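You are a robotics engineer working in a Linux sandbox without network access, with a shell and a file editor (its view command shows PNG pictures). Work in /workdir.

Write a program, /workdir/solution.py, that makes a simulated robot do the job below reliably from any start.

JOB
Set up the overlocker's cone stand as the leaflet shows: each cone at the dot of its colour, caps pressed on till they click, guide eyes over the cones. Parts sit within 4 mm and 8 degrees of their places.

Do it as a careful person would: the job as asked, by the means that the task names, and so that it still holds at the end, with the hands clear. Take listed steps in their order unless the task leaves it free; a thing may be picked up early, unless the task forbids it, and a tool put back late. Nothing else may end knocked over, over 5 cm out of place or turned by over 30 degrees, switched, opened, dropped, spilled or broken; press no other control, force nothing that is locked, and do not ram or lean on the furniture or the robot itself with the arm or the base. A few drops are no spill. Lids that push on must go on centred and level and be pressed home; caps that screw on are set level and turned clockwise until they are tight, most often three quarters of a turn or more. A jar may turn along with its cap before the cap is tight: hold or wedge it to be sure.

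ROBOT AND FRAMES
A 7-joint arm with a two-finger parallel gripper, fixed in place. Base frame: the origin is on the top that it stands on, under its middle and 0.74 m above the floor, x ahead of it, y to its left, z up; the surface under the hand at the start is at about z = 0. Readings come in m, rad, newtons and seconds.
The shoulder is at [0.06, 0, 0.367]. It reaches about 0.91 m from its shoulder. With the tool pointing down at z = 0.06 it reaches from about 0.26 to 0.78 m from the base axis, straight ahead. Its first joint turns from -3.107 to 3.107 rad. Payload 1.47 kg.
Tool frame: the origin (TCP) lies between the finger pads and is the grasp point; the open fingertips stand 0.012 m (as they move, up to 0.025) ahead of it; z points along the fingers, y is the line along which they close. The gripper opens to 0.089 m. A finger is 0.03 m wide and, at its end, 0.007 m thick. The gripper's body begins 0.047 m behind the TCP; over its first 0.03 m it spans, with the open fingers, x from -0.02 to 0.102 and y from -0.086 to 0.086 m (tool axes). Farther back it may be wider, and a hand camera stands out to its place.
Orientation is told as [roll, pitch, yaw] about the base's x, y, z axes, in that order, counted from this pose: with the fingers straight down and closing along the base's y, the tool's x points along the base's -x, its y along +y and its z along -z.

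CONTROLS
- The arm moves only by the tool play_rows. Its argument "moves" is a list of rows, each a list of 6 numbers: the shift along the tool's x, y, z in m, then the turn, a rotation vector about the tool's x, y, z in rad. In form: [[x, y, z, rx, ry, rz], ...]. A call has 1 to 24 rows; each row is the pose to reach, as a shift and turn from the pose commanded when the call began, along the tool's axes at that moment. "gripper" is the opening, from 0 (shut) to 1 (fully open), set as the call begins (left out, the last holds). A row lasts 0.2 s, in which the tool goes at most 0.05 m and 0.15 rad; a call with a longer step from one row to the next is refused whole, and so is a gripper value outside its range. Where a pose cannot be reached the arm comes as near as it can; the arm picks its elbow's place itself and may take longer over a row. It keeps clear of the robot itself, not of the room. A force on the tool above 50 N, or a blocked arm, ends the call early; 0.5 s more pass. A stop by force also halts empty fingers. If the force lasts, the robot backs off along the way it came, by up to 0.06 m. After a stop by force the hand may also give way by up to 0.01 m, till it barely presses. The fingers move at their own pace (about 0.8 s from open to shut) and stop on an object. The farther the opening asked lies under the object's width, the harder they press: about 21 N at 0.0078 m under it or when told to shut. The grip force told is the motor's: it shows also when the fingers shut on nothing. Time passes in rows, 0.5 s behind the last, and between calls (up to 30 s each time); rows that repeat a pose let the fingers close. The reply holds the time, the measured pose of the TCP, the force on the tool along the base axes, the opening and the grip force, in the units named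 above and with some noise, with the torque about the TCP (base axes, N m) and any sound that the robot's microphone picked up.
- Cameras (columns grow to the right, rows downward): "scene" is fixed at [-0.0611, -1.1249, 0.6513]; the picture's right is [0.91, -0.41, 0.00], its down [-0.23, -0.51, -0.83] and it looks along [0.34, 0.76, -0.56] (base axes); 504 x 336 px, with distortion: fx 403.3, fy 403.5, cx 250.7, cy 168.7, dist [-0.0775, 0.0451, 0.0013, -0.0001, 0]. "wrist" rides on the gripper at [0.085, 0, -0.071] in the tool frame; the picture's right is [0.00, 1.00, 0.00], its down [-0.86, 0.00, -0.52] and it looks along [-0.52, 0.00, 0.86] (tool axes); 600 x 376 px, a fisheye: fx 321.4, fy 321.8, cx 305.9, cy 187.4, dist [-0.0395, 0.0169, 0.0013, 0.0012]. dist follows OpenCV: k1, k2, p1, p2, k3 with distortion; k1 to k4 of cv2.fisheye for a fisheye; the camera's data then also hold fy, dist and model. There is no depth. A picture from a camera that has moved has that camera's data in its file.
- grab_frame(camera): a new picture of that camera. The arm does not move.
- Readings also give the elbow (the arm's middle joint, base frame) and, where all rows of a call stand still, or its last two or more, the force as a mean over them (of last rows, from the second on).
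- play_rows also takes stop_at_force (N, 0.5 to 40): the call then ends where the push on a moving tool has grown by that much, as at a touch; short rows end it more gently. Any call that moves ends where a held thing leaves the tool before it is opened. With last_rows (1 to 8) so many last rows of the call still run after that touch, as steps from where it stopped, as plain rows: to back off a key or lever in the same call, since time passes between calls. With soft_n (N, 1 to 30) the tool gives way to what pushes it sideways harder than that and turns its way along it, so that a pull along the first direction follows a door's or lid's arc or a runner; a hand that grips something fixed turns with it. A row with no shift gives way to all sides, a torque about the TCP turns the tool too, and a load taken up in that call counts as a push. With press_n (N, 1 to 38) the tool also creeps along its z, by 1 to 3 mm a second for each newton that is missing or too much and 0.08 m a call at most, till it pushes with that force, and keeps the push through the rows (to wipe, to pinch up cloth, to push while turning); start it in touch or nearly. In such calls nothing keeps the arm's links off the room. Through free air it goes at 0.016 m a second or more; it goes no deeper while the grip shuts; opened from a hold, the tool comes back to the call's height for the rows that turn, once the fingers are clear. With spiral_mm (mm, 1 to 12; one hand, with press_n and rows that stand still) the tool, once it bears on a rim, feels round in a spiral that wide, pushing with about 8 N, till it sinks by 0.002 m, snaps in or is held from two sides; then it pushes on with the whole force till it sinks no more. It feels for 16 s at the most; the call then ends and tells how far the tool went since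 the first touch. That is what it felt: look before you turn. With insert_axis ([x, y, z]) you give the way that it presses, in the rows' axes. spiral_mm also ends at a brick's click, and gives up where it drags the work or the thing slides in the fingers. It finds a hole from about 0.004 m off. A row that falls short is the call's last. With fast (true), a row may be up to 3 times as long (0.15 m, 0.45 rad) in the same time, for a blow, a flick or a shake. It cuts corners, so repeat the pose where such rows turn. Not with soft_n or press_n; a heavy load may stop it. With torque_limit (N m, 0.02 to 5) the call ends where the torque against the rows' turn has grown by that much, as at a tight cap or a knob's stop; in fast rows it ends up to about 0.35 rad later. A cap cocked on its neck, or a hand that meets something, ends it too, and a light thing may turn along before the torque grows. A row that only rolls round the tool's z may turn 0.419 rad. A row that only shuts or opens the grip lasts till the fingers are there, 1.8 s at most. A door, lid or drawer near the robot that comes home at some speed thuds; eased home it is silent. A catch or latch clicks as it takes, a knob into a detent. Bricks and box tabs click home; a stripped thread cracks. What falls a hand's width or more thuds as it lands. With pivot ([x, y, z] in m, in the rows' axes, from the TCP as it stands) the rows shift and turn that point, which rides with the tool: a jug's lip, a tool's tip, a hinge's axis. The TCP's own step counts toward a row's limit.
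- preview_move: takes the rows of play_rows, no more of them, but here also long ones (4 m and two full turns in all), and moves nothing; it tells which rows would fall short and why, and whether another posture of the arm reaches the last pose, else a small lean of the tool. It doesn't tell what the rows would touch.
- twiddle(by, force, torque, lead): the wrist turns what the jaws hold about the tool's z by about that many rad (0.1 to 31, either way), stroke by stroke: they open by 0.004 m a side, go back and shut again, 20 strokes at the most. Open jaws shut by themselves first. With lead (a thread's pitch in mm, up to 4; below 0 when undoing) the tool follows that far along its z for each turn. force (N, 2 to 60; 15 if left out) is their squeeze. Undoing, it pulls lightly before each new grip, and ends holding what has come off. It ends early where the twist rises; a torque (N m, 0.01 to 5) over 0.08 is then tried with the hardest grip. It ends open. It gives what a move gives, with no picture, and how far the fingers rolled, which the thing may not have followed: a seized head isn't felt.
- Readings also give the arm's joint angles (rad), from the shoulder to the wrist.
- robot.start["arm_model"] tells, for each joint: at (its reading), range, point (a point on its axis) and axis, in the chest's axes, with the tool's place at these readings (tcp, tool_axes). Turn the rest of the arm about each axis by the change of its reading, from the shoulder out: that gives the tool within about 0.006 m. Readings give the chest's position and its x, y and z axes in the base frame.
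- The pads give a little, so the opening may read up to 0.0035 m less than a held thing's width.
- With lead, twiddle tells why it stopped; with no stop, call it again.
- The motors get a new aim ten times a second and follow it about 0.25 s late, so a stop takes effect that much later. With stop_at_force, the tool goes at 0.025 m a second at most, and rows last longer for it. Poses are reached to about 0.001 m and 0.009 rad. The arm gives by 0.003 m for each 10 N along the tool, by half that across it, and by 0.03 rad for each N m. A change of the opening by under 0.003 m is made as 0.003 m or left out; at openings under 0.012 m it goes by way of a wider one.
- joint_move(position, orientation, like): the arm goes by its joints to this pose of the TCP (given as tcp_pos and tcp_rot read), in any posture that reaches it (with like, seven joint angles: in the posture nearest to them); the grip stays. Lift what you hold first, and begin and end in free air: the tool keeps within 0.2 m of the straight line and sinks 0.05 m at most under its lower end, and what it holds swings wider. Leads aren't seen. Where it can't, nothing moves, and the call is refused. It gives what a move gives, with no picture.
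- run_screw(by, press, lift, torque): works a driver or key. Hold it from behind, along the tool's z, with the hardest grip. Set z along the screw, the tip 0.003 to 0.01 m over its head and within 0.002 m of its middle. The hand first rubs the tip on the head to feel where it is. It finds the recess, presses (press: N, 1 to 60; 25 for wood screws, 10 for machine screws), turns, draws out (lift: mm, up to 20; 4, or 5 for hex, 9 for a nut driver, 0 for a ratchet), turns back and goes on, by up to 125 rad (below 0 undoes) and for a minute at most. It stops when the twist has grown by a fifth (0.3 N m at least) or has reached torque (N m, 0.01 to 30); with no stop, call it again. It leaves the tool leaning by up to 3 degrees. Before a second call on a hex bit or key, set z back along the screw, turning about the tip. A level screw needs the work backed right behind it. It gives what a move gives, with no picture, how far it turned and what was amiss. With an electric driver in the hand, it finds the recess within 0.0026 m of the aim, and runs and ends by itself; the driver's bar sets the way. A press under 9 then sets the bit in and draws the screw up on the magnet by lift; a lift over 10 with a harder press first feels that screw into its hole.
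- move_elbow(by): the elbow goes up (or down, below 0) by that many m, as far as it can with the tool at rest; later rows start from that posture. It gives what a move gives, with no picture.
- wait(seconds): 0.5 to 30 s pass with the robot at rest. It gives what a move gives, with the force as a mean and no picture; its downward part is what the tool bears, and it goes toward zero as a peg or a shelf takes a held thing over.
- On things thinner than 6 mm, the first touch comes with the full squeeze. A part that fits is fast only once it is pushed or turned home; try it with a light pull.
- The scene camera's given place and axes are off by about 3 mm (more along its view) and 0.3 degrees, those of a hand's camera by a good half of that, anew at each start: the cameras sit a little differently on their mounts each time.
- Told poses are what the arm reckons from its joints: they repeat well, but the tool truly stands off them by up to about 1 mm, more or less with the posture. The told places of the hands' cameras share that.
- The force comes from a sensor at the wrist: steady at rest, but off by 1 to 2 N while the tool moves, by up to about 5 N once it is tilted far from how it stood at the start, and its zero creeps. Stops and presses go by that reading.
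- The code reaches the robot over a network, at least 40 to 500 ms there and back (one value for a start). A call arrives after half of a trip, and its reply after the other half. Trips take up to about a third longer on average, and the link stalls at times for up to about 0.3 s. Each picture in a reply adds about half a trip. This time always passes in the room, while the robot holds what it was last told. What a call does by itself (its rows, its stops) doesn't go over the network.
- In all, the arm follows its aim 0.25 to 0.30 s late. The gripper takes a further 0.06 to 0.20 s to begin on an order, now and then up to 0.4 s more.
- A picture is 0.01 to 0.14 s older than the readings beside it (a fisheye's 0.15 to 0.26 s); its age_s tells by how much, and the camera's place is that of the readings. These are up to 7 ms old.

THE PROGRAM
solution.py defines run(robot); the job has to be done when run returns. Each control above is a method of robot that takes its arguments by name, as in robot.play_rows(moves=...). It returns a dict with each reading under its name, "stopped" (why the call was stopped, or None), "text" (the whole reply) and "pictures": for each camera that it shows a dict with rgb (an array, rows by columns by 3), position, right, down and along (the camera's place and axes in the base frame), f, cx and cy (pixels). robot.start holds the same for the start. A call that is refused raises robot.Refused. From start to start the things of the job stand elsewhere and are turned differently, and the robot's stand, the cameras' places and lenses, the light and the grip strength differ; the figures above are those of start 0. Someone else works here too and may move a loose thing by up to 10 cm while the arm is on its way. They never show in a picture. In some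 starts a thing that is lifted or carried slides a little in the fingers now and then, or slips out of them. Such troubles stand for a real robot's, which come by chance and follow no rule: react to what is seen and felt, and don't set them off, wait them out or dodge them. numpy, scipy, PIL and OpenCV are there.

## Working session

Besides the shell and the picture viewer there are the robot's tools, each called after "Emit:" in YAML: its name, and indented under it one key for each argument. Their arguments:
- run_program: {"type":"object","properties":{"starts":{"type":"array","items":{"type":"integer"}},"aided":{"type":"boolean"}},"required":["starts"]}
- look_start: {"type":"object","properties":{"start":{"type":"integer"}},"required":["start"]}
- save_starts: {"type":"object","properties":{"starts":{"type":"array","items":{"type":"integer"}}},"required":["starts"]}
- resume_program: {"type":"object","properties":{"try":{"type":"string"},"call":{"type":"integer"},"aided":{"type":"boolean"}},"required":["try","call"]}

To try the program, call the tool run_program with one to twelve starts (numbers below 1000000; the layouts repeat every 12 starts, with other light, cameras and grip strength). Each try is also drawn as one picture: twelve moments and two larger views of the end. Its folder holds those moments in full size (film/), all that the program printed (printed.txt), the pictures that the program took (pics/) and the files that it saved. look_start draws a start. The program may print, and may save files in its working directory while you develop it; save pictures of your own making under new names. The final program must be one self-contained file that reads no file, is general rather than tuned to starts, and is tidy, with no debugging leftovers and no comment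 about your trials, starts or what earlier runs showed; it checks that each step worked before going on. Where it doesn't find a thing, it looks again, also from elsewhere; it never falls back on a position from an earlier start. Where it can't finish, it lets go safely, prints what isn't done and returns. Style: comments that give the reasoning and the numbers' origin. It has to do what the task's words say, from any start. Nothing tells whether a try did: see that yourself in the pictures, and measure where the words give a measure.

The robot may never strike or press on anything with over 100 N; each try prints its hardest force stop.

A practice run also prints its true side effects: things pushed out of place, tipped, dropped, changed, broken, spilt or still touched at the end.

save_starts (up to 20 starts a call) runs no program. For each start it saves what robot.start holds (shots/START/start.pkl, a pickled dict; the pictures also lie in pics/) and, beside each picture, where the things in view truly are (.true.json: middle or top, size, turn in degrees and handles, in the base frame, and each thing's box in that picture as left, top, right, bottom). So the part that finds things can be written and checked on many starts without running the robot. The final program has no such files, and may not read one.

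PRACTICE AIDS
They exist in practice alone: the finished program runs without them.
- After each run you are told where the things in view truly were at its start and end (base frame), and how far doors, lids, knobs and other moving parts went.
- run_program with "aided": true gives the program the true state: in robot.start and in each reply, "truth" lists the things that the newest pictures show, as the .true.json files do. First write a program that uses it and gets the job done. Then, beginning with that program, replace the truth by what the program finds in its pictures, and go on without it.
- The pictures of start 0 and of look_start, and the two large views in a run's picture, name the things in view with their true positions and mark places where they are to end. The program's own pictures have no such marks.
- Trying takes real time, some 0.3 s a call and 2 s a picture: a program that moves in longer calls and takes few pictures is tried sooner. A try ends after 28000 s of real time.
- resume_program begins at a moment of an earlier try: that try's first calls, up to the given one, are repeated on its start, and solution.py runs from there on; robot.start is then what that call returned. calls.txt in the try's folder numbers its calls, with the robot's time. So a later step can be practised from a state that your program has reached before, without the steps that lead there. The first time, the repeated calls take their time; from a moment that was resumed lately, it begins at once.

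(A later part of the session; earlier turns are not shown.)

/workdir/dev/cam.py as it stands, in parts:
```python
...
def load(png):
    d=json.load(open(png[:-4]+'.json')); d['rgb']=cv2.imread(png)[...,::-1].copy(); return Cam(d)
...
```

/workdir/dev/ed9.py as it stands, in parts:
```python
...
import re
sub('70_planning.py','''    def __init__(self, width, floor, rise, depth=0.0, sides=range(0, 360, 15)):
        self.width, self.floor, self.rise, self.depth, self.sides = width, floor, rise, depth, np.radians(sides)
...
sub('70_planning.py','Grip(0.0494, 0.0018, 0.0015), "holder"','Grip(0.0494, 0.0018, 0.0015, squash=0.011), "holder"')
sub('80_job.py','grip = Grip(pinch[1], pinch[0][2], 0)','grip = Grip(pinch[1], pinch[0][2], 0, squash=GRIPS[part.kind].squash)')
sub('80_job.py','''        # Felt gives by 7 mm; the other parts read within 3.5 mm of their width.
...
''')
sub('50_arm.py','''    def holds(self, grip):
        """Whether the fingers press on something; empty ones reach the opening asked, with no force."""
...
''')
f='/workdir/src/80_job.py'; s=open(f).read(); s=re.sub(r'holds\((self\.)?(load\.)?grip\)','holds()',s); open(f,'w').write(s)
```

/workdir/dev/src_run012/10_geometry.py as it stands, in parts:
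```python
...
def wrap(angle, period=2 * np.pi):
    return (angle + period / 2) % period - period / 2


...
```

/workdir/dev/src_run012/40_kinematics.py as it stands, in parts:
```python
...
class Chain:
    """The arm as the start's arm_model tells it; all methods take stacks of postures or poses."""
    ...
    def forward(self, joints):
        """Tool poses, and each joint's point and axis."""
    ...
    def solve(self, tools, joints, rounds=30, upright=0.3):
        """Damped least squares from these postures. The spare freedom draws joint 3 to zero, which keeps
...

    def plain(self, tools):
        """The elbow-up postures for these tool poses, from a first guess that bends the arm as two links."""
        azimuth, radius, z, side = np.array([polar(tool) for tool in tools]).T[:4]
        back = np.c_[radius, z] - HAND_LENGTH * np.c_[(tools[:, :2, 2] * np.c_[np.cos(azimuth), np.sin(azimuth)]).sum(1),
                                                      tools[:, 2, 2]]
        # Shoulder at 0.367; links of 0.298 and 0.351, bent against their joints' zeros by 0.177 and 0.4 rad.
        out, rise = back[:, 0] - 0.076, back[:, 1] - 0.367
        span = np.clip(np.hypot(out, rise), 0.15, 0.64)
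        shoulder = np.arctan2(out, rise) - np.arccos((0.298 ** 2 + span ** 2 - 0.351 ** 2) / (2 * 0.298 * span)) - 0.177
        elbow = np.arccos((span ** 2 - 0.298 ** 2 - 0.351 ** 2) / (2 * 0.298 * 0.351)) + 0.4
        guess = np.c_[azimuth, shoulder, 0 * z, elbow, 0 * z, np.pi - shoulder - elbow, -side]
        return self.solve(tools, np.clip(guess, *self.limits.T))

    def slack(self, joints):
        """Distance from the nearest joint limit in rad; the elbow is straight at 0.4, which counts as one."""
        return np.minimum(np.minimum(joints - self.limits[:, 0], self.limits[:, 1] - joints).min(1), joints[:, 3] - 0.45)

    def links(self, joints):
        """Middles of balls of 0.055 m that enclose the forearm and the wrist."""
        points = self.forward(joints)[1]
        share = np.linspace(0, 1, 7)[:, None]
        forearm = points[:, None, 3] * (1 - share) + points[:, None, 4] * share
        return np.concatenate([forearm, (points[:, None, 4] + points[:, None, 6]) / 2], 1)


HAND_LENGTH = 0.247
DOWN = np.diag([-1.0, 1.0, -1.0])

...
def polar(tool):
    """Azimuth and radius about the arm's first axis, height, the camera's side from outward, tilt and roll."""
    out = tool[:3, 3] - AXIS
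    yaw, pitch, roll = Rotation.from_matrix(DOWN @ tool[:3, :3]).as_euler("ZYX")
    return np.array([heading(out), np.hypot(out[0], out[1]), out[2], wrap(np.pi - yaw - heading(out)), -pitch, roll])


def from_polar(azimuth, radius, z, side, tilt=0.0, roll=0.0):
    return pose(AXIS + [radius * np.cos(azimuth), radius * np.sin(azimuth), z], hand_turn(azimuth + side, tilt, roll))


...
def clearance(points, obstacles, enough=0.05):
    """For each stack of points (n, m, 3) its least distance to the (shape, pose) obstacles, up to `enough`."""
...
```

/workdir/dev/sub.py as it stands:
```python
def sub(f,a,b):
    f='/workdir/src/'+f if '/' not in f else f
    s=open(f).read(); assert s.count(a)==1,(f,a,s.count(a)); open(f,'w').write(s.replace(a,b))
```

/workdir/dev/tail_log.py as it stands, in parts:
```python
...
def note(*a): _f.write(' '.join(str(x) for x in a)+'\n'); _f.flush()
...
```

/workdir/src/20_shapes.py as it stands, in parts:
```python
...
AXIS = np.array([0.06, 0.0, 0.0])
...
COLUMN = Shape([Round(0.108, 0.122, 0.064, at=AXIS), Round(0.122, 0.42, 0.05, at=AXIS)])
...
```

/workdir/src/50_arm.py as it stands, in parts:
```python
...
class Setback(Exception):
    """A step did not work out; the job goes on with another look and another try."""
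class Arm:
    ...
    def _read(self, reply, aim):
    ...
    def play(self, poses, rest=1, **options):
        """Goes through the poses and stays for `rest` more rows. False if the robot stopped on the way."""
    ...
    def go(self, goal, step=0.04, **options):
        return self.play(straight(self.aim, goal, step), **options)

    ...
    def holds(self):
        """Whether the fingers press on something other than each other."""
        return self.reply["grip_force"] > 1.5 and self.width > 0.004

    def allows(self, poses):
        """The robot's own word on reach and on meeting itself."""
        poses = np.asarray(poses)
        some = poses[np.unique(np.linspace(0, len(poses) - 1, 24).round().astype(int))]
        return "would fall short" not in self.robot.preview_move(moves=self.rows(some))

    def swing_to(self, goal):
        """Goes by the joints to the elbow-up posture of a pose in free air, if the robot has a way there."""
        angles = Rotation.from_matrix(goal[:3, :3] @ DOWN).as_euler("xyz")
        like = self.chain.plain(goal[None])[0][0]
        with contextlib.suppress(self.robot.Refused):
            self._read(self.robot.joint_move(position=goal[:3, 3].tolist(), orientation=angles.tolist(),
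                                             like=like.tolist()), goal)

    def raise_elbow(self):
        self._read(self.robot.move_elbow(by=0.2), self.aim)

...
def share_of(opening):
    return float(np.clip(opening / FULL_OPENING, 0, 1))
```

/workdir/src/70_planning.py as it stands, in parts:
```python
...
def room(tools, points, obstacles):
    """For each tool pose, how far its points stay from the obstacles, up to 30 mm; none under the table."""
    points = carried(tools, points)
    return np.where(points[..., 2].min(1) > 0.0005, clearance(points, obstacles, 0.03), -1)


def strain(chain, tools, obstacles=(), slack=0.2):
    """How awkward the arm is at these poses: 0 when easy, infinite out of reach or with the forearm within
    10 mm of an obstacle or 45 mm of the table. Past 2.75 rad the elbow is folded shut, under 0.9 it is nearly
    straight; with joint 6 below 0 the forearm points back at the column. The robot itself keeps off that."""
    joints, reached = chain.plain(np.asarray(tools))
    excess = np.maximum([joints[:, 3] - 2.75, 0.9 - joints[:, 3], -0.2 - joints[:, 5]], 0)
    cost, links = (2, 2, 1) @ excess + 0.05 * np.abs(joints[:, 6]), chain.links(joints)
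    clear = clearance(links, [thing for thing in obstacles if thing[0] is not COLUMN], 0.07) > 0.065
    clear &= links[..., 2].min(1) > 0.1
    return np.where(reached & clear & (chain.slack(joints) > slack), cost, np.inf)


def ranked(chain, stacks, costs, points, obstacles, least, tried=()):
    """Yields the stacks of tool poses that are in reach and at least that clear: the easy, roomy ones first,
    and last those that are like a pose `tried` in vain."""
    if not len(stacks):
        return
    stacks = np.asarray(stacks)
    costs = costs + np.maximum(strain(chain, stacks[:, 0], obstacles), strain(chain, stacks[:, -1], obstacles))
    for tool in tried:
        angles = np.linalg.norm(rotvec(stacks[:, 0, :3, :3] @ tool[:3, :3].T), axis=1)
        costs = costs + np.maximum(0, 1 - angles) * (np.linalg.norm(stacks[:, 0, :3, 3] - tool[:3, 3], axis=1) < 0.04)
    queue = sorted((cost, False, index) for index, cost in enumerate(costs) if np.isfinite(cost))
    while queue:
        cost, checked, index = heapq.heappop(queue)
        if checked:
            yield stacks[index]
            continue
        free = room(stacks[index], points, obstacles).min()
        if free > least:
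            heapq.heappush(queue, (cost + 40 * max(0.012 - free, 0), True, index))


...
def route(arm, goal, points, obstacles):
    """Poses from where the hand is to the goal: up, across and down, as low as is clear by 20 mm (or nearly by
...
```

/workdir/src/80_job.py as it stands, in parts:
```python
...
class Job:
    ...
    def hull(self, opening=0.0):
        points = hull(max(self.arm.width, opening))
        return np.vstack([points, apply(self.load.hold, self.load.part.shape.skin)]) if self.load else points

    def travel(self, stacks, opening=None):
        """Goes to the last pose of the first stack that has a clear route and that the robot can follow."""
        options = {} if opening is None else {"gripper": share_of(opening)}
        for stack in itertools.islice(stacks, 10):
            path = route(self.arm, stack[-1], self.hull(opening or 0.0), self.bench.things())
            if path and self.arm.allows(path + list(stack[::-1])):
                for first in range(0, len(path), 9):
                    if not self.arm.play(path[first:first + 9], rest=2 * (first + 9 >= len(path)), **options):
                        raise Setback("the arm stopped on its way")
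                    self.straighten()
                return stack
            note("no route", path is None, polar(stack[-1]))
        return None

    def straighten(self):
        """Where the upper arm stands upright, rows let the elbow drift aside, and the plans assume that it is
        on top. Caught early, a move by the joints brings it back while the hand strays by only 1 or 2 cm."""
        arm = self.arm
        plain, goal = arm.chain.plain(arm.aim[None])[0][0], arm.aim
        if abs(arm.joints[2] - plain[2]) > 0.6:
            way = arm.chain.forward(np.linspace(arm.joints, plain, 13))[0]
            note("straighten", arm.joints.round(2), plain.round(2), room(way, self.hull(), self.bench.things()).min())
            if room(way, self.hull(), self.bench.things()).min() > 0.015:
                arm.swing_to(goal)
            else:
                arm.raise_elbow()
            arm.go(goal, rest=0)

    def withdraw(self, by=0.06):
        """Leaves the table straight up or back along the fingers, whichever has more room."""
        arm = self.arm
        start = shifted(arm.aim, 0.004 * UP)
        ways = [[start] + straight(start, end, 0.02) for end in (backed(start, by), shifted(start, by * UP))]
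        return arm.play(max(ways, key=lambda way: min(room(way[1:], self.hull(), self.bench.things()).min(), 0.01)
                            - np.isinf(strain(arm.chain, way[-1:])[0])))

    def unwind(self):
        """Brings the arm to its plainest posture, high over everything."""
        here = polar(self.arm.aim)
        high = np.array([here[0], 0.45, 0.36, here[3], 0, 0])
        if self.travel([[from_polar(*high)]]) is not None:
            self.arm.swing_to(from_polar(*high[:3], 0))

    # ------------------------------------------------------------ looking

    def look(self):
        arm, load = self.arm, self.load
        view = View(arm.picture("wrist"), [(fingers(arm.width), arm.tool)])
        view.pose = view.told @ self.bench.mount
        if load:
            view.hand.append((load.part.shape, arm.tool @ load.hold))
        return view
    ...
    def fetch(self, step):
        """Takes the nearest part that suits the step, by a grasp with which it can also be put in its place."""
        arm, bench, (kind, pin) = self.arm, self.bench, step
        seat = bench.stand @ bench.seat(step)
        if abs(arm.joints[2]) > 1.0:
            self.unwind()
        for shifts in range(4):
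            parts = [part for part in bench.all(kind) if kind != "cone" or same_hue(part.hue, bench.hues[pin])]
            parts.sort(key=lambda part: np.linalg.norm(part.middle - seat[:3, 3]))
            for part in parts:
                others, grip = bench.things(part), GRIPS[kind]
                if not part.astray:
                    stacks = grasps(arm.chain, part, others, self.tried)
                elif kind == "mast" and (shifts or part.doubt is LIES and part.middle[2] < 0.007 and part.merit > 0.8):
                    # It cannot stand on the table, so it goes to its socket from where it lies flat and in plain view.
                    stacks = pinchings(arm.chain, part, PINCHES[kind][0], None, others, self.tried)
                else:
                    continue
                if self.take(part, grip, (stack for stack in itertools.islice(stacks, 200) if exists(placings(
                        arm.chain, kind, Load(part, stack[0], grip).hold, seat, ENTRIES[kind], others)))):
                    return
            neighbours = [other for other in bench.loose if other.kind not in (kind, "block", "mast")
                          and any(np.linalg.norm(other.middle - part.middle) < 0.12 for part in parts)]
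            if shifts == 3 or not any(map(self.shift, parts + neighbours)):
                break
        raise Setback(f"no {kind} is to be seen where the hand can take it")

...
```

View /workdir/dev/v.png

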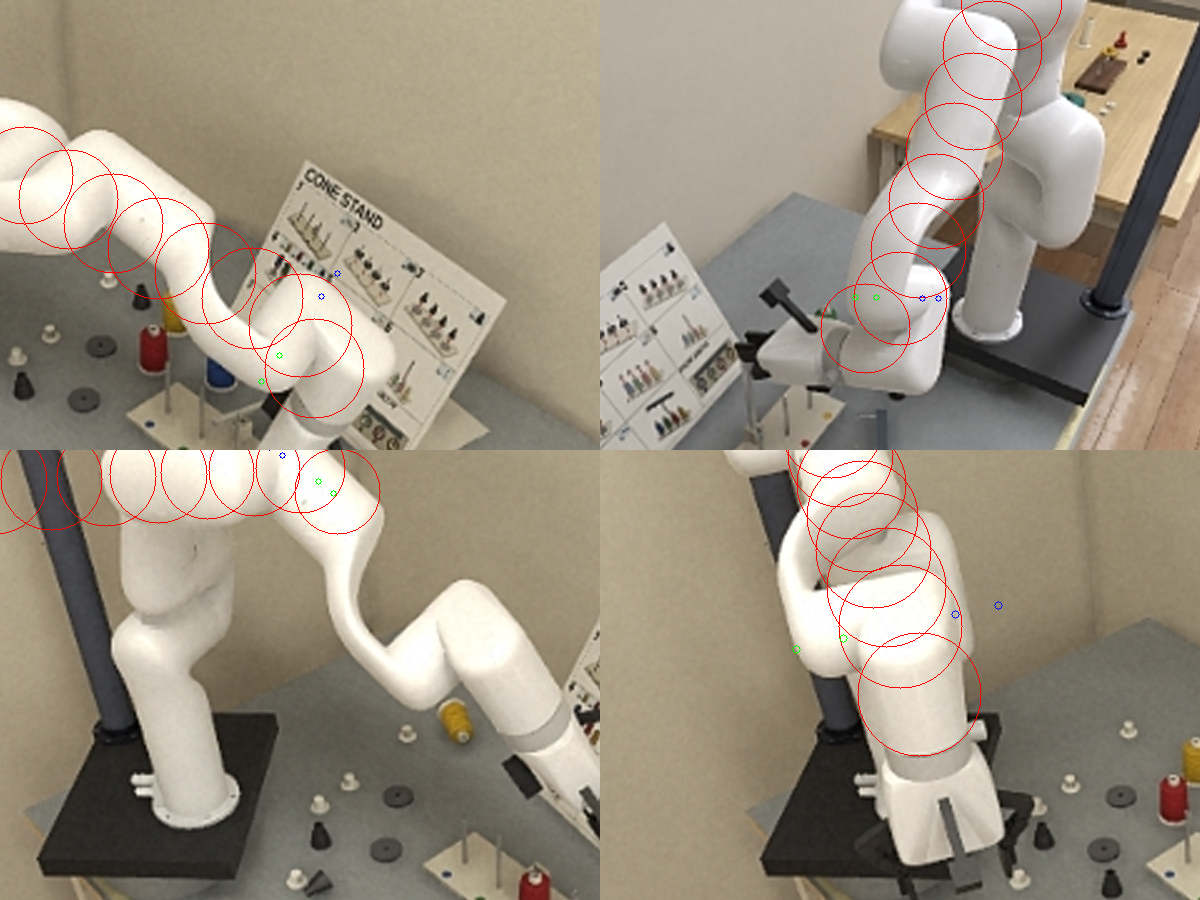

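```bash
cd /workdir && cat > dev/ed10.py <<'EOF'
from sub import sub
s=open('/workdir/src/40_kinematics.py').read()
a=s.index('    def plain(self'); b=s.index('    def slack(self')
sub('40_kinematics.py',s[a:b],'''    def plain(self, tools):
        """The elbow-up postures for these tool poses, from a first guess that bends the arm as two links."""
        x, y, z = (tools[:, :3, 3] - HAND_LENGTH * tools[:, :3, 2] - AXIS).T
        # Shoulder at 0.367; links of 0.298 and 0.351, bent against their joints' zeros by 0.177 and 0.4 rad;
        # the last joint's axis passes 0.076 outside the wrist.
        out, rise = np.hypot(x, y) - 0.076, z - 0.367
        span = np.clip(np.hypot(out, rise), 0.15, 0.64)
        shoulder = np.arctan2(out, rise) - np.arccos((0.298 ** 2 + span ** 2 - 0.351 ** 2) / (2 * 0.298 * span)) - 0.177
        elbow = np.arccos((span ** 2 - 0.298 ** 2 - 0.351 ** 2) / (2 * 0.298 * 0.351)) + 0.4
        forearm = Rotation.from_euler("ZY", np.c_[np.arctan2(y, x), shoulder + elbow]).as_matrix()
        left = forearm.transpose(0, 2, 1) @ tools[:, :3, :3] @ self.forward(np.zeros((1, 7)))[0][0, :3, :3].T
        # Of the wrist's two ways to turn what is left, the one with joint 5 nearer to zero.
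        roll = wrap(np.arctan2(left[:, 1, 2], left[:, 0, 2]) + 1e-9)
        roll = np.where(np.abs(roll) < 1.9, roll, wrap(roll, np.pi))
        left = Rotation.from_euler("Z", -roll[:, None]).as_matrix() @ left
        guess = np.c_[np.arctan2(y, x), shoulder, 0 * z, elbow, roll, np.arctan2(left[:, 0, 2], left[:, 2, 2]),
                      np.arctan2(left[:, 1, 0], left[:, 1, 1])]
        return self.solve(tools, np.clip(guess, *self.limits.T))

''')
s=open('/workdir/src/40_kinematics.py').read()
a=s.index('    def links(self'); b=s.index('HAND_LENGTH = ')
sub('40_kinematics.py',s[a:b],'''    def links(self, joints):
        """Middles of balls of 0.055 m that enclose the elbow, the forearm and the wrist. The forearm runs along
        joint 5's axis, then bends aside to hold joint 6 from one end."""
        _, points, axes = self.forward(joints)
        places = np.array([(0.34, 0), (0.28, 0), (0.22, 0), (0.17, 0.01), (0.11, 0.04), (0.055, 0.05), (0, 0.05), (0, 0)])
        return np.concatenate([points[:, 3:4], points[:, 4:5] - places @ axes[:, 4:6],
                               points[:, 6:] - 0.08 * axes[:, 6:]], 1)


''')
s=open('/workdir/src/70_planning.py').read()
a=s.index('def strain('); b=s.index('def ranked(')
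sub('70_planning.py',s[a:b],'''def elbow_room(chain, joints, obstacles):
    """For each posture, how far the forearm stays from the obstacles, up to 45 mm; the table counts as 20 mm
    nearer than it is. The robot itself keeps it off its column."""
    links = chain.links(joints)
    return np.minimum(clearance(links, [thing for thing in obstacles if thing[0] is not COLUMN], 0.1),
                      links[..., 2].min(1) - 0.02) - 0.055


def strain(chain, tools, obstacles=(), slack=0.2):
    """How awkward the arm is at these poses: 0 when easy, infinite out of reach or with the forearm within
    10 mm of something. Past 2.75 rad the elbow is folded shut, under 0.9 it is nearly straight; with joint 6
    below 0 the forearm points back at the column."""
    joints, reached = chain.plain(np.asarray(tools))
    free = elbow_room(chain, joints, obstacles)
    excess = np.maximum([joints[:, 3] - 2.75, 0.9 - joints[:, 3], -0.2 - joints[:, 5], 0.04 - free], 0)
    cost = (2, 2, 1, 25) @ excess + 0.05 * np.abs(joints[:, 6])
    return np.where(reached & (free > 0.01) & (chain.slack(joints) > slack), cost, np.inf)


''')
EOF
cd dev && python3 ed10.py && cat > t_x.py <<'EOF'
from lib import *
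import re
ch=Chain(pickle.load(open('/workdir/shots/8/start.pkl','rb')))
Q=np.vstack([np.array([m.split() for m in re.findall(r' q \[([^]]*)\]',open(f).read())],float) for f in glob.glob('/workdir/runs/01[024]*/log.txt')])
Q=Q[np.unique(Q.round(1),axis=0,return_index=True)[1]]
T=ch.forward(Q)[0]; t=time.time(); P,ok=ch.plain(T); print(len(Q),ok.mean(),time.time()-t,'plain q3>0.3',(abs(P[:,2])>0.3).sum())
g=abs(Q[:,2])<0.5; d=abs(Q[:,4]-P[:,4])
print('q5 diff',g.sum(),[(x,(d[g]>x).sum()) for x in (0.8,1.3,1.8)])
dev=np.linalg.norm(ch.links(Q)-ch.links(P),axis=2).max(1); print('dev',[(x,(dev[g]>x).sum()) for x in (0.03,0.06,0.1,0.15)])
for q,p,t in list(zip(Q[g&(d>1.3)],P[g&(d>1.3)],T[g&(d>1.3)]))[::2][:10]: print(q,p.round(2),polar(t)[1:5].round(2))
for p,t in list(zip(P[abs(P[:,2])>0.3],T[abs(P[:,2])>0.3]))[::4][:6]: print(p.round(2),polar(t)[1:5].round(2))
EOF
python3 t_x.py
```

```text
2462 0.9959382615759546 0.43026065826416016 plain q3>0.3 1
q5 diff 2018 [(0.8, np.int64(29)), (1.3, np.int64(18)), (1.8, np.int64(17))]
dev [(0.03, np.int64(535)), (0.06, np.int64(160)), (0.1, np.int64(28)), (0.15, np.int64(17))]
[-1.32  0.05  0.17  2.81  1.9   0.52 -2.7 ] [-1.65  0.44 -0.    2.84 -1.22 -0.71 -0.19] [ 0.33  0.11  0.7  -0.67]
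[-1.25  0.22  0.15  2.7   2.07  0.52 -2.85] [-1.51  0.57 -0.    2.78 -1.02 -0.77 -0.29] [ 0.35  0.09  0.66 -0.68]
[-0.74 -0.05 -0.23  2.49 -2.01  0.09  1.11] [-0.55  0.03 -0.    2.66  1.02 -0.41 -1.55] [ 0.47  0.24  0.89 -0.39]
[-0.56  0.46  0.09  2.26 -2.42  0.21  2.57] [-0.25  0.56  0.    2.55  0.45 -0.55 -0.03] [ 0.48  0.09 -0.25 -0.59]
[-0.58  0.68  0.11  2.08 -2.5   0.26  2.62] [-0.3   0.79  0.    2.36  0.37 -0.6  -0.  ] [ 0.52  0.03 -0.23 -0.6 ]
[-0.22  0.34 -0.23  2.32 -2.5   0.11  2.74] [-0.21  0.41  0.    2.64  0.53 -0.52 -0.08] [ 0.46  0.12 -0.26 -0.59]
[ 0.14  0.32  0.32  2.02  2.96 -0.67 -2.9 ] [ 0.39 -0.08 -0.    2.6  -0.01  0.46  0.08] [ 0.4   0.2  -0.06 -0.15]
[ 1.31  0.44 -0.32  2.38  1.95 -0.73 -0.53] [ 0.68 -0.03 -0.    2.64 -1.38  0.76  2.38] [ 0.4   0.19 -0.91 -0.8 ]
[ 1.37  0.61 -0.35  2.39  1.85 -0.63 -0.32] [ 0.68  0.16 -0.    2.6  -1.54  0.73  2.58] [ 0.4   0.14 -0.9  -0.8 ]
[ 0.38  1.5   0.37  0.91 -0.3   0.01 -0.22] [ 0.82  0.03  0.18 -0.8 ]
```

```bash
cd /workdir && cat > dev/ed11.py <<'EOF'
from sub import sub
s=open('/workdir/src/80_job.py').read()
a=s.index('    def travel('); b=s.index('    def withdraw(')
sub('80_job.py',s[a:b],'''    def travel(self, stacks, opening=None):
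        """Goes to the last pose of the first stack that the arm gets to. A twisted arm is unwound first, with
        a part in the hand only if it has to be."""
        if self.arm.twisted() and not self.load:
            self.unwind()
        for stack in itertools.islice(stacks, 10):
            if self.follow(stack, opening) or (self.arm.twisted() and self.unwind() and self.follow(stack, opening)):
                return stack
        return None

    def follow(self, stack, opening=None):
        """Goes to the stack's last pose, if there is a clear route that the robot can follow. True if the
        forearm also clears the rest of the stack from the posture in which the arm then finds itself."""
        arm, things = self.arm, self.bench.things()
        options = {} if opening is None else {"gripper": share_of(opening)}
        path = route(arm, stack[-1], self.hull(opening or 0.0), things)
        if not (path and arm.allows(path + list(stack[::-1]))):
            note("no route", path is None, polar(stack[-1]))
            return False
        for first in range(0, len(path), 9):
            if not arm.play(path[first:first + 9], rest=2 * (first + 9 >= len(path)), **options):
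                raise Setback("the arm stopped on its way" if arm.holds() or not self.load else "the part slipped out")
            self.straighten()
        ahead = arm.chain.solve(np.asarray(stack), np.tile(arm.joints, (len(stack), 1)), upright=0)[0]
        note("elbow room %.3f" % elbow_room(arm.chain, ahead, things).min())
        return elbow_room(arm.chain, ahead, things).min() > 0.003

    def swing(self, goal):
        """Goes by the joints to the elbow-up posture of a pose, if the hand stays 15 mm clear of everything."""
        arm = self.arm
        plain = arm.chain.plain(goal[None])[0][0]
        way = arm.chain.forward(np.linspace(arm.joints, plain, 25))[0]
        note("swing", arm.joints.round(2), plain.round(2), room(way, self.hull(), self.bench.things()).min())
        return room(way, self.hull(), self.bench.things()).min() > 0.015 and arm.swing_to(goal, plain)

    def straighten(self):
        """Where the upper arm stands upright, rows let the elbow drift aside, and the plans assume that it is
        on top. Caught early, a move by the joints brings it back while the hand strays by only 1 or 2 cm."""
        arm, goal = self.arm, self.arm.aim
        if abs(arm.joints[2]) > 0.6:
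            if not self.swing(goal):
                arm.raise_elbow()
            arm.go(goal, rest=0)

    def unwind(self):
        """Brings the arm to its plainest posture, high over everything."""
        for height, lean in ((0.36, 0), (0.36, 1), (0.45, 0)):
            azimuth, _, _, side, tilt, _ = polar(self.arm.aim)
            if (self.follow([from_polar(azimuth, 0.45, height, side, lean * tilt)])
                    and self.swing(from_polar(azimuth, 0.45, height, 0))):
                return True
        return False

''')
s=open('/workdir/src/80_job.py').read()
a=s.rindex('    def unwind('); b=s.index('    # ------------------------------------------------------------ looking')
sub('80_job.py',s[a:b],'')
sub('80_job.py','''        if abs(arm.joints[2]) > 1.0:
            self.unwind()
''','')
s=open('/workdir/src/50_arm.py').read()
a=s.index('    def swing_to('); b=s.index('    def raise_elbow(')
sub('50_arm.py',s[a:b],'''    def twisted(self):
        """Whether the elbow has swung far aside, or the wrist has flipped on passing its straight position."""
        return abs(self.joints[2]) > 1 or abs(self.joints[4] - self.chain.plain(self.aim[None])[0][0, 4]) > 1.8

    def swing_to(self, goal, posture):
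        angles = Rotation.from_matrix(goal[:3, :3] @ DOWN).as_euler("xyz")
        try:
            self._read(self.robot.joint_move(position=goal[:3, 3].tolist(), orientation=angles.tolist(),
                                             like=posture.tolist()), goal)
        except self.robot.Refused:
            return False
        return not self.reply["stopped"]

''')
EOF
cd dev && python3 ed11.py && (python3 t_plan2.py 0 1 2 3 4 5 > o1.txt 2>&1 & python3 t_plan2.py 6 7 8 9 10 11 > o2.txt 2>&1; wait); cat o1.txt o2.txt | tr ';' '\n' | grep -E "NONE|Err|r0\.[78]|^[0-9]" | tr '\n' ';' | cut -c1-2000; cd ..; dev/build.sh
```

```text
0 7 pad r0.19 t0.5 q6 0.5/1.3; cone r0.77 t-0.3 q6 0.6/-0.3;1 7 holder r0.20 t0.5 q6 0.6/1.1; cap r0.78 t-0.5 q6 0.3/0.3;2 8 holder r0.23 t0.4 q6 0.5/0.8; cone r0.80 t-0.5 q6 0.4/0.4; mast r0.80 t-0.5 q6 0.6/0.4;3 7 pad r0.21 t0.3 q6 0.4/1.1; cone r0.77 t-0.3 q6 0.6/-0.3; mast r0.79 t-0.4 q6 0.9/0.4;4 7 pad r0.22 t0.3 q6 0.4/1.1; cone r0.76 t-0.3 q6 0.5/-0.3;5 7 pad r0.19 t0.5 q6 0.5/1.1; cap r0.76 t-0.4 q6 0.5/-0.0; cap r0.82 t-0.7 q6 0.2/0.7;6 8 holder r0.22 t0.4 q6 0.5/0.8; cone r0.81 t-0.6 q6 0.2/0.6; mast r0.82 t-0.8 q6 0.8/0.8;7 8 pad r0.79 t-0.5 q6 0.4/0.4; cone r0.81 t-0.5 q6 0.5/0.4; mast r0.80 t-0.8 q6 0.8/0.8;8 8 pad r0.75 t-0.3 q6 0.4/0.1; cone r0.77 t-0.3 q6 0.6/-0.2; mast r0.84 t-0.7 q6 0.4/0.4;9 7 pad r0.20 t0.5 q6 0.5/1.0; cone r0.77 t-0.3 q6 0.6/0.4; cap r0.77 t-0.5 q6 0.6/0.3; cap r0.81 t-0.7 q6 0.1/0.6; cap r0.76 t-0.4 q6 0.5/0.4;10 8 pad r0.24 t0.3 q6 0.4/1.0; cap r0.81 t-0.6 q6 0.2/0.5; cap r0.82 t-0.7 q6 0.2/0.6; cap r0.79 t-0.5 q6 0.4/0.6;11 7 holder r0.20 t0.5 q6 0.6/0.9;
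  1895  13362 104516 solution.py
```

Emit:
run_program:
  starts: [0,1,2,3,4,6]
  aided: true

```text
start 0: the program ran to its end; ended at 1232 s after 671 calls; force stops 0; side effects: none; picture: runs/017_start0/film.png
truly, at the start (base frame, m): felt pad middle [0.31, -0.124, 0.004], turned -84.0 degrees; cone holder middle [0.196, -0.13, 0.019], turned -74.0 degrees; thread cone middle [0.434, -0.571, 0.038], turned -67.0 degrees; felt pad middle [0.256, -0.56, 0.004], turned -80.0 degrees; cone holder middle [0.189, -0.51, 0.019], turned -78.0 degrees; thread cone middle [0.423, -0.684, 0.038], turned -102.0 degrees; felt pad middle [0.253, -0.017, 0.004], turned -67.0 degrees; cone holder middle [0.121, -0.15, 0.019], turned -77.0 degrees; thread cone middle [0.444, -0.154, 0.038], turned -120.0 degrees; felt pad middle [0.296, -0.681, 0.004], turned -91.0 degrees; cone holder middle [0.12, -0.607, 0.019], turned -57.0 degrees; thread cone middle [0.457, -0.027, 0.038], turned -72.0 degrees; mast middle [0.172, -0.709, 0.106], turned -91.0 degrees; thread guide bar middle [0.126, -0.343, 0.009], turned -113.0 degrees; cone cap middle [0.177, -0.034, 0.01], turned -94.0 degrees; cone cap middle [0.17, 0.045, 0.01], turned -64.0 degrees
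truly, at the end (base frame, m): felt pad middle [0.297, -0.241, 0.018], turned -80.0 degrees; thread cone middle [0.298, -0.242, 0.06], turned -52.0 degrees; felt pad middle [0.297, -0.313, 0.018], turned -64.0 degrees; thread cone middle [0.298, -0.313, 0.06], turned -117.0 degrees; felt pad middle [0.297, -0.457, 0.018], turned -112.0 degrees; thread cone middle [0.298, -0.385, 0.06], turned -164.0 degrees; felt pad middle [0.298, -0.385, 0.018], turned -67.0 degrees; thread cone middle [0.298, -0.458, 0.06], turned -133.0 degrees; mast middle [0.339, -0.349, 0.114], turned -90.0 degrees; thread guide bar middle [0.319, -0.349, 0.209], turned -90.0 degrees; cone cap middle [0.297, -0.313, 0.109], turned -139.0 degrees; cone cap middle [0.298, -0.457, 0.109], turned -138.0 degrees; cone cap middle [0.297, -0.385, 0.109], turned -136.0 degrees; cone cap middle [0.297, -0.241, 0.109], turned -108.0 degrees; stand base middle [0.302, -0.349, 0.058], turned -90.0 degrees; leaflet middle [0.609, -0.418, 0.133], turned -88.0 degrees
The cone stand is set up.

start 1: the program ran to its end; ended at 1435 s after 791 calls; force stops 0; side effects: none; picture: runs/017_start1/film.png
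truly, at the start (base frame, m): felt pad middle [0.545, 0.243, 0.004], turned -151.0 degrees; cone holder middle [0.517, 0.313, 0.019], turned -115.0 degrees; thread cone middle [0.398, -0.208, 0.038], turned -151.0 degrees; felt pad middle [0.31, -0.089, 0.004], turned -133.0 degrees; cone holder middle [0.255, -0.038, 0.019], turned -168.0 degrees; thread cone middle [0.303, -0.255, 0.038], turned -145.0 degrees; felt pad middle [0.681, 0.27, 0.004], turned -160.0 degrees; cone holder middle [0.631, 0.326, 0.019], turned -164.0 degrees; thread cone middle [0.667, 0.146, 0.038], turned -120.0 degrees; felt pad middle [0.341, -0.162, 0.004], turned -134.0 degrees; cone holder middle [0.206, -0.105, 0.019], turned -166.0 degrees; thread cone middle [0.736, 0.194, 0.038], turned -150.0 degrees; mast middle [0.181, -0.222, 0.106], turned -140.0 degrees; thread guide bar middle [0.337, 0.133, 0.009], turned -143.0 degrees; cone cap middle [0.603, 0.451, 0.01], turned -136.0 degrees; cone cap middle [0.676, 0.381, 0.01], turned -126.0 degrees
truly, at the end (base frame, m): thread cone middle [0.536, 0.11, 0.06], turned -107.0 degrees; thread cone middle [0.484, 0.06, 0.06], turned -86.0 degrees; felt pad middle [0.381, -0.04, 0.018], turned -158.0 degrees; thread cone middle [0.433, 0.01, 0.06], turned -136.0 degrees; thread cone middle [0.382, -0.041, 0.06], turned -166.0 degrees; mast middle [0.487, 0.005, 0.114], turned -46.0 degrees; thread guide bar middle [0.473, 0.02, 0.209], turned -136.0 degrees; cone cap middle [0.381, -0.041, 0.109], turned -92.0 degrees; cone cap middle [0.432, 0.01, 0.109], turned -127.0 degrees; cone cap middle [0.535, 0.111, 0.109], turned -179.0 degrees; cone cap middle [0.484, 0.06, 0.109], turned -119.0 degrees; leaflet middle [0.693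, -0.118, 0.133], turned -141.0 degrees; stand base middle [0.462, 0.031, 0.058], turned -136.0 degrees
holder on pin 3: the fingers did not shut on the part
The cone stand is set up.

start 2: the program ran to its end; ended at 4729 s after 2699 calls; force stops 0; side effects: none; picture: runs/017_start2/film.png
truly, at the start (base frame, m): felt pad middle [0.385, 0.02, 0.004], turned -45.0 degrees; cone holder middle [0.284, -0.051, 0.019], turned -25.0 degrees; thread cone middle [0.749, -0.214, 0.038], turned -37.0 degrees; felt pad middle [0.542, -0.269, 0.004], turned -82.0 degrees; cone holder middle [0.651, -0.323, 0.019], turned -51.0 degrees; thread cone middle [0.807, -0.293, 0.038], turned -22.0 degrees; felt pad middle [0.327, 0.117, 0.004], turned -70.0 degrees; cone holder middle [0.215, -0.027, 0.019], turned -63.0 degrees; thread cone middle [0.441, 0.082, 0.038], turned -51.0 degrees; felt pad middle [0.704, -0.286, 0.004], turned -57.0 degrees; cone holder middle [0.629, -0.391, 0.019], turned -80.0 degrees; thread cone middle [0.417, 0.213, 0.038], turned -57.0 degrees; mast middle [0.692, -0.502, 0.106], turned -55.0 degrees; thread guide bar middle [0.381, -0.181, 0.009], turned -19.0 degrees; cone cap middle [0.188, 0.079, 0.01], turned -37.0 degrees; cone cap middle [0.21, 0.2, 0.01], turned -34.0 degrees
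truly, at the end (base frame, m): felt pad middle [0.586, -0.188, 0.018], turned -63.0 degrees; thread cone middle [0.433, -0.035, 0.06], turned -21.0 degrees; thread cone middle [0.484, -0.087, 0.06], turned 150.0 degrees; felt pad middle [0.434, -0.035, 0.018], turned -74.0 degrees; thread cone middle [0.535, -0.138, 0.06], turned -81.0 degrees; thread cone middle [0.586, -0.189, 0.06], turned -116.0 degrees; mast middle [0.539, -0.082, 0.114], turned -45.0 degrees; thread guide bar middle [0.525, -0.097, 0.209], turned -44.0 degrees; cone cap middle [0.484, -0.086, 0.109], turned -81.0 degrees; cone cap middle [0.586, -0.188, 0.109], turned -79.0 degrees; cone cap middle [0.433, -0.036, 0.109], turned -57.0 degrees; cone cap middle [0.535, -0.137, 0.109], turned -91.0 degrees; stand base middle [0.513, -0.108, 0.058], turned -45.0 degrees; leaflet middle [0.683, 0.102, 0.133], turned -43.0 degrees
pad on pin 1: the part does not go into its place
pad on pin 2: the part does not go into its place
pad on pin 2: the part does not go into its place
pad on pin 3: the part does not go into its place
pad on pin 3: the part slipped out
cone on pin 2: the part slipped out
The cone stand is set up.

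start 3: the program ran to its end; ended at 3973 s after 2365 calls; force stops 0; side effects: none; picture: runs/017_start3/film.png
truly, at the start (base frame, m): felt pad middle [0.314, -0.14, 0.004], turned -93.0 degrees; cone holder middle [0.071, -0.204, 0.019], turned -127.0 degrees; thread cone middle [0.364, -0.569, 0.038], turned -118.0 degrees; felt pad middle [0.268, -0.579, 0.004], turned -84.0 degrees; cone holder middle [0.142, -0.591, 0.019], turned -112.0 degrees; thread cone middle [0.431, -0.673, 0.038], turned -89.0 degrees; felt pad middle [0.266, -0.034, 0.004], turned -107.0 degrees; cone holder middle [0.159, -0.057, 0.019], turned -79.0 degrees; thread cone middle [0.418, -0.237, 0.038], turned -80.0 degrees; felt pad middle [0.343, -0.648, 0.004], turned -90.0 degrees; cone holder middle [0.067, -0.519, 0.019], turned -57.0 degrees; thread cone middle [0.42, -0.143, 0.038], turned -94.0 degrees; mast middle [0.288, -0.757, 0.106], turned -84.0 degrees; thread guide bar middle [0.201, -0.409, 0.009], turned -89.0 degrees; cone cap middle [0.179, 0.082, 0.01], turned -76.0 degrees; cone cap middle [0.151, 0.0, 0.01], turned -105.0 degrees
truly, at the end (base frame, m): felt pad middle [0.293, -0.236, 0.018], turned -113.0 degrees; thread cone middle [0.292, -0.235, 0.06], turned -103.0 degrees; felt pad middle [0.292, -0.307, 0.018], turned -114.0 degrees; thread cone middle [0.292, -0.307, 0.06], turned -121.0 degrees; felt pad middle [0.292, -0.451, 0.018], turned -147.0 degrees; thread cone middle [0.292, -0.38, 0.06], turned -111.0 degrees; felt pad middle [0.292, -0.379, 0.018], turned -103.0 degrees; thread cone middle [0.292, -0.452, 0.06], turned -139.0 degrees; mast middle [0.334, -0.343, 0.114], turned -90.0 degrees; thread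 guide bar middle [0.201, -0.409, 0.009], turned -89.0 degrees; cone cap middle [0.292, -0.451, 0.109], turned -166.0 degrees; cone cap middle [0.292, -0.307, 0.109], turned -165.0 degrees; cone cap middle [0.292, -0.379, 0.109], turned 156.0 degrees; cone cap middle [0.292, -0.235, 0.109], turned -106.0 degrees; stand base middle [0.297, -0.343, 0.058], turned -90.0 degrees; leaflet middle [0.578, -0.388, 0.133], turned -93.0 degrees
pad on pin 2: the part does not go into its place
pad on pin 3: the part does not go into its place
pad on pin 3: the part does not go into its place
pad on pin 4: the part does not go into its place
bar: no bar is to be seen where the hand can take it
bar: no bar is to be seen where the hand can take it
bar: no bar is to be seen where the hand can take it
bar: no bar is to be seen where the hand can take it
bar: no bar is to be seen where the hand can take it
bar: no bar is to be seen where the hand can take it
bar: no bar is to be seen where the hand can take it
Giving up: bar failed 7 times
Not done: bar

start 4: the program ran to its end; ended at 4565 s after 2720 calls; force stops 0; side effects: none; picture: runs/017_start4/film.png
truly, at the start (base frame, m): felt pad middle [0.282, -0.131, 0.004], turned -91.0 degrees; cone holder middle [0.182, -0.158, 0.019], turned -54.0 degrees; thread cone middle [0.412, -0.531, 0.038], turned -93.0 degrees; felt pad middle [0.323, -0.554, 0.004], turned -102.0 degrees; cone holder middle [0.157, -0.525, 0.019], turned -72.0 degrees; thread cone middle [0.494, -0.628, 0.038], turned -79.0 degrees; felt pad middle [0.274, -0.039, 0.004], turned -119.0 degrees; cone holder middle [0.163, -0.035, 0.019], turned -98.0 degrees; thread cone middle [0.398, -0.152, 0.038], turned -87.0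 degrees; felt pad middle [0.275, -0.692, 0.004], turned -68.0 degrees; cone holder middle [0.162, -0.59, 0.019], turned -73.0 degrees; thread cone middle [0.43, -0.05, 0.038], turned -68.0 degrees; mast middle [0.112, -0.742, 0.106], turned -94.0 degrees; thread guide bar middle [0.184, -0.356, 0.009], turned -95.0 degrees; cone cap middle [0.183, 0.077, 0.01], turned -81.0 degrees; cone cap middle [0.362, -0.07, 0.01], turned -106.0 degrees
truly, at the end (base frame, m): felt pad middle [0.303, -0.232, 0.018], turned -122.0 degrees; thread cone middle [0.304, -0.232, 0.06], turned -76.0 degrees; felt pad middle [0.306, -0.303, 0.018], turned -108.0 degrees; thread cone middle [0.307, -0.303, 0.06], turned -92.0 degrees; felt pad middle [0.312, -0.448, 0.018], turned -41.0 degrees; thread cone middle [0.31, -0.375, 0.06], turned -115.0 degrees; felt pad middle [0.309, -0.375, 0.018], turned -24.0 degrees; thread cone middle [0.313, -0.447, 0.06], turned -112.0 degrees; mast middle [0.349, -0.337, 0.114], turned -88.0 degrees; thread guide bar middle [0.329, -0.338, 0.209], turned -88.0 degrees; cone cap middle [0.312, -0.447, 0.109], turned -168.0 degrees; cone cap middle [0.303, -0.231, 0.109], turned -134.0 degrees; cone cap middle [0.309, -0.375, 0.109], turned -151.0 degrees; cone cap middle [0.306, -0.303, 0.109], turned -155.0 degrees; stand base middle [0.313, -0.339, 0.058], turned -88.0 degrees; leaflet middle [0.576, -0.331, 0.133], turned -85.0 degrees
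pad on pin 2: the fingers did not shut on the part
pad on pin 2: the part does not go into its place
pad on pin 2: the part does not go into its place
pad on pin 4: the part does not go into its place
pad on pin 4: the part does not go into its place
The cone stand is set up.

start 6: the program ran to its end; ended at 1779 s after 1050 calls; force stops 0; side effects: none; picture: runs/017_start6/film.png
truly, at the start (base frame, m): felt pad middle [0.364, -0.073, 0.004], turned -37.0 degrees; cone holder middle [0.253, -0.066, 0.019], turned -16.0 degrees; thread cone middle [0.734, -0.203, 0.038], turned -64.0 degrees; felt pad middle [0.647, -0.287, 0.004], turned -72.0 degrees; cone holder middle [0.565, -0.387, 0.019], turned -48.0 degrees; thread cone middle [0.824, -0.29, 0.038], turned -78.0 degrees; felt pad middle [0.386, 0.079, 0.004], turned -34.0 degrees; cone holder middle [0.28, 0.016, 0.019], turned -45.0 degrees; thread cone middle [0.486, 0.104, 0.038], turned -45.0 degrees; felt pad middle [0.734, -0.313, 0.004], turned -46.0 degrees; cone holder middle [0.679, -0.356, 0.019], turned -26.0 degrees; thread cone middle [0.435, 0.227, 0.038], turned -10.0 degrees; mast middle [0.716, -0.493, 0.106], turned -80.0 degrees; thread guide bar middle [0.462, -0.253, 0.009], turned -37.0 degrees; cone cap middle [0.16, -0.08, 0.01], turned -54.0 degrees; cone cap middle [0.205, 0.118, 0.01], turned -67.0 degrees
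truly, at the end (base frame, m): felt pad middle [0.449, -0.032, 0.018], turned -70.0 degrees; thread cone middle [0.448, -0.032, 0.06], turned -49.0 degrees; felt pad middle [0.551, -0.133, 0.018], turned -55.0 degrees; thread cone middle [0.5, -0.083, 0.06], turned -18.0 degrees; felt pad middle [0.5, -0.082, 0.018], turned -58.0 degrees; thread cone middle [0.552, -0.134, 0.06], turned -72.0 degrees; felt pad middle [0.602, -0.184, 0.018], turned -53.0 degrees; thread cone middle [0.603, -0.184, 0.06], turned -55.0 degrees; mast middle [0.555, -0.078, 0.114], turned 45.0 degrees; thread guide bar middle [0.541, -0.092, 0.209], turned -44.0 degrees; cone cap middle [0.5, -0.083, 0.109], turned -39.0 degrees; cone cap middle [0.551, -0.133, 0.109], turned -126.0 degrees; cone cap middle [0.602, -0.184, 0.109], turned -74.0 degrees; cone cap middle [0.449, -0.032, 0.109], turned -81.0 degrees; stand base middle [0.529, -0.104, 0.058], turned -45.0 degrees; leaflet middle [0.785, 0.03, 0.133], turned -54.0 degrees
The cone stand is set up.
```

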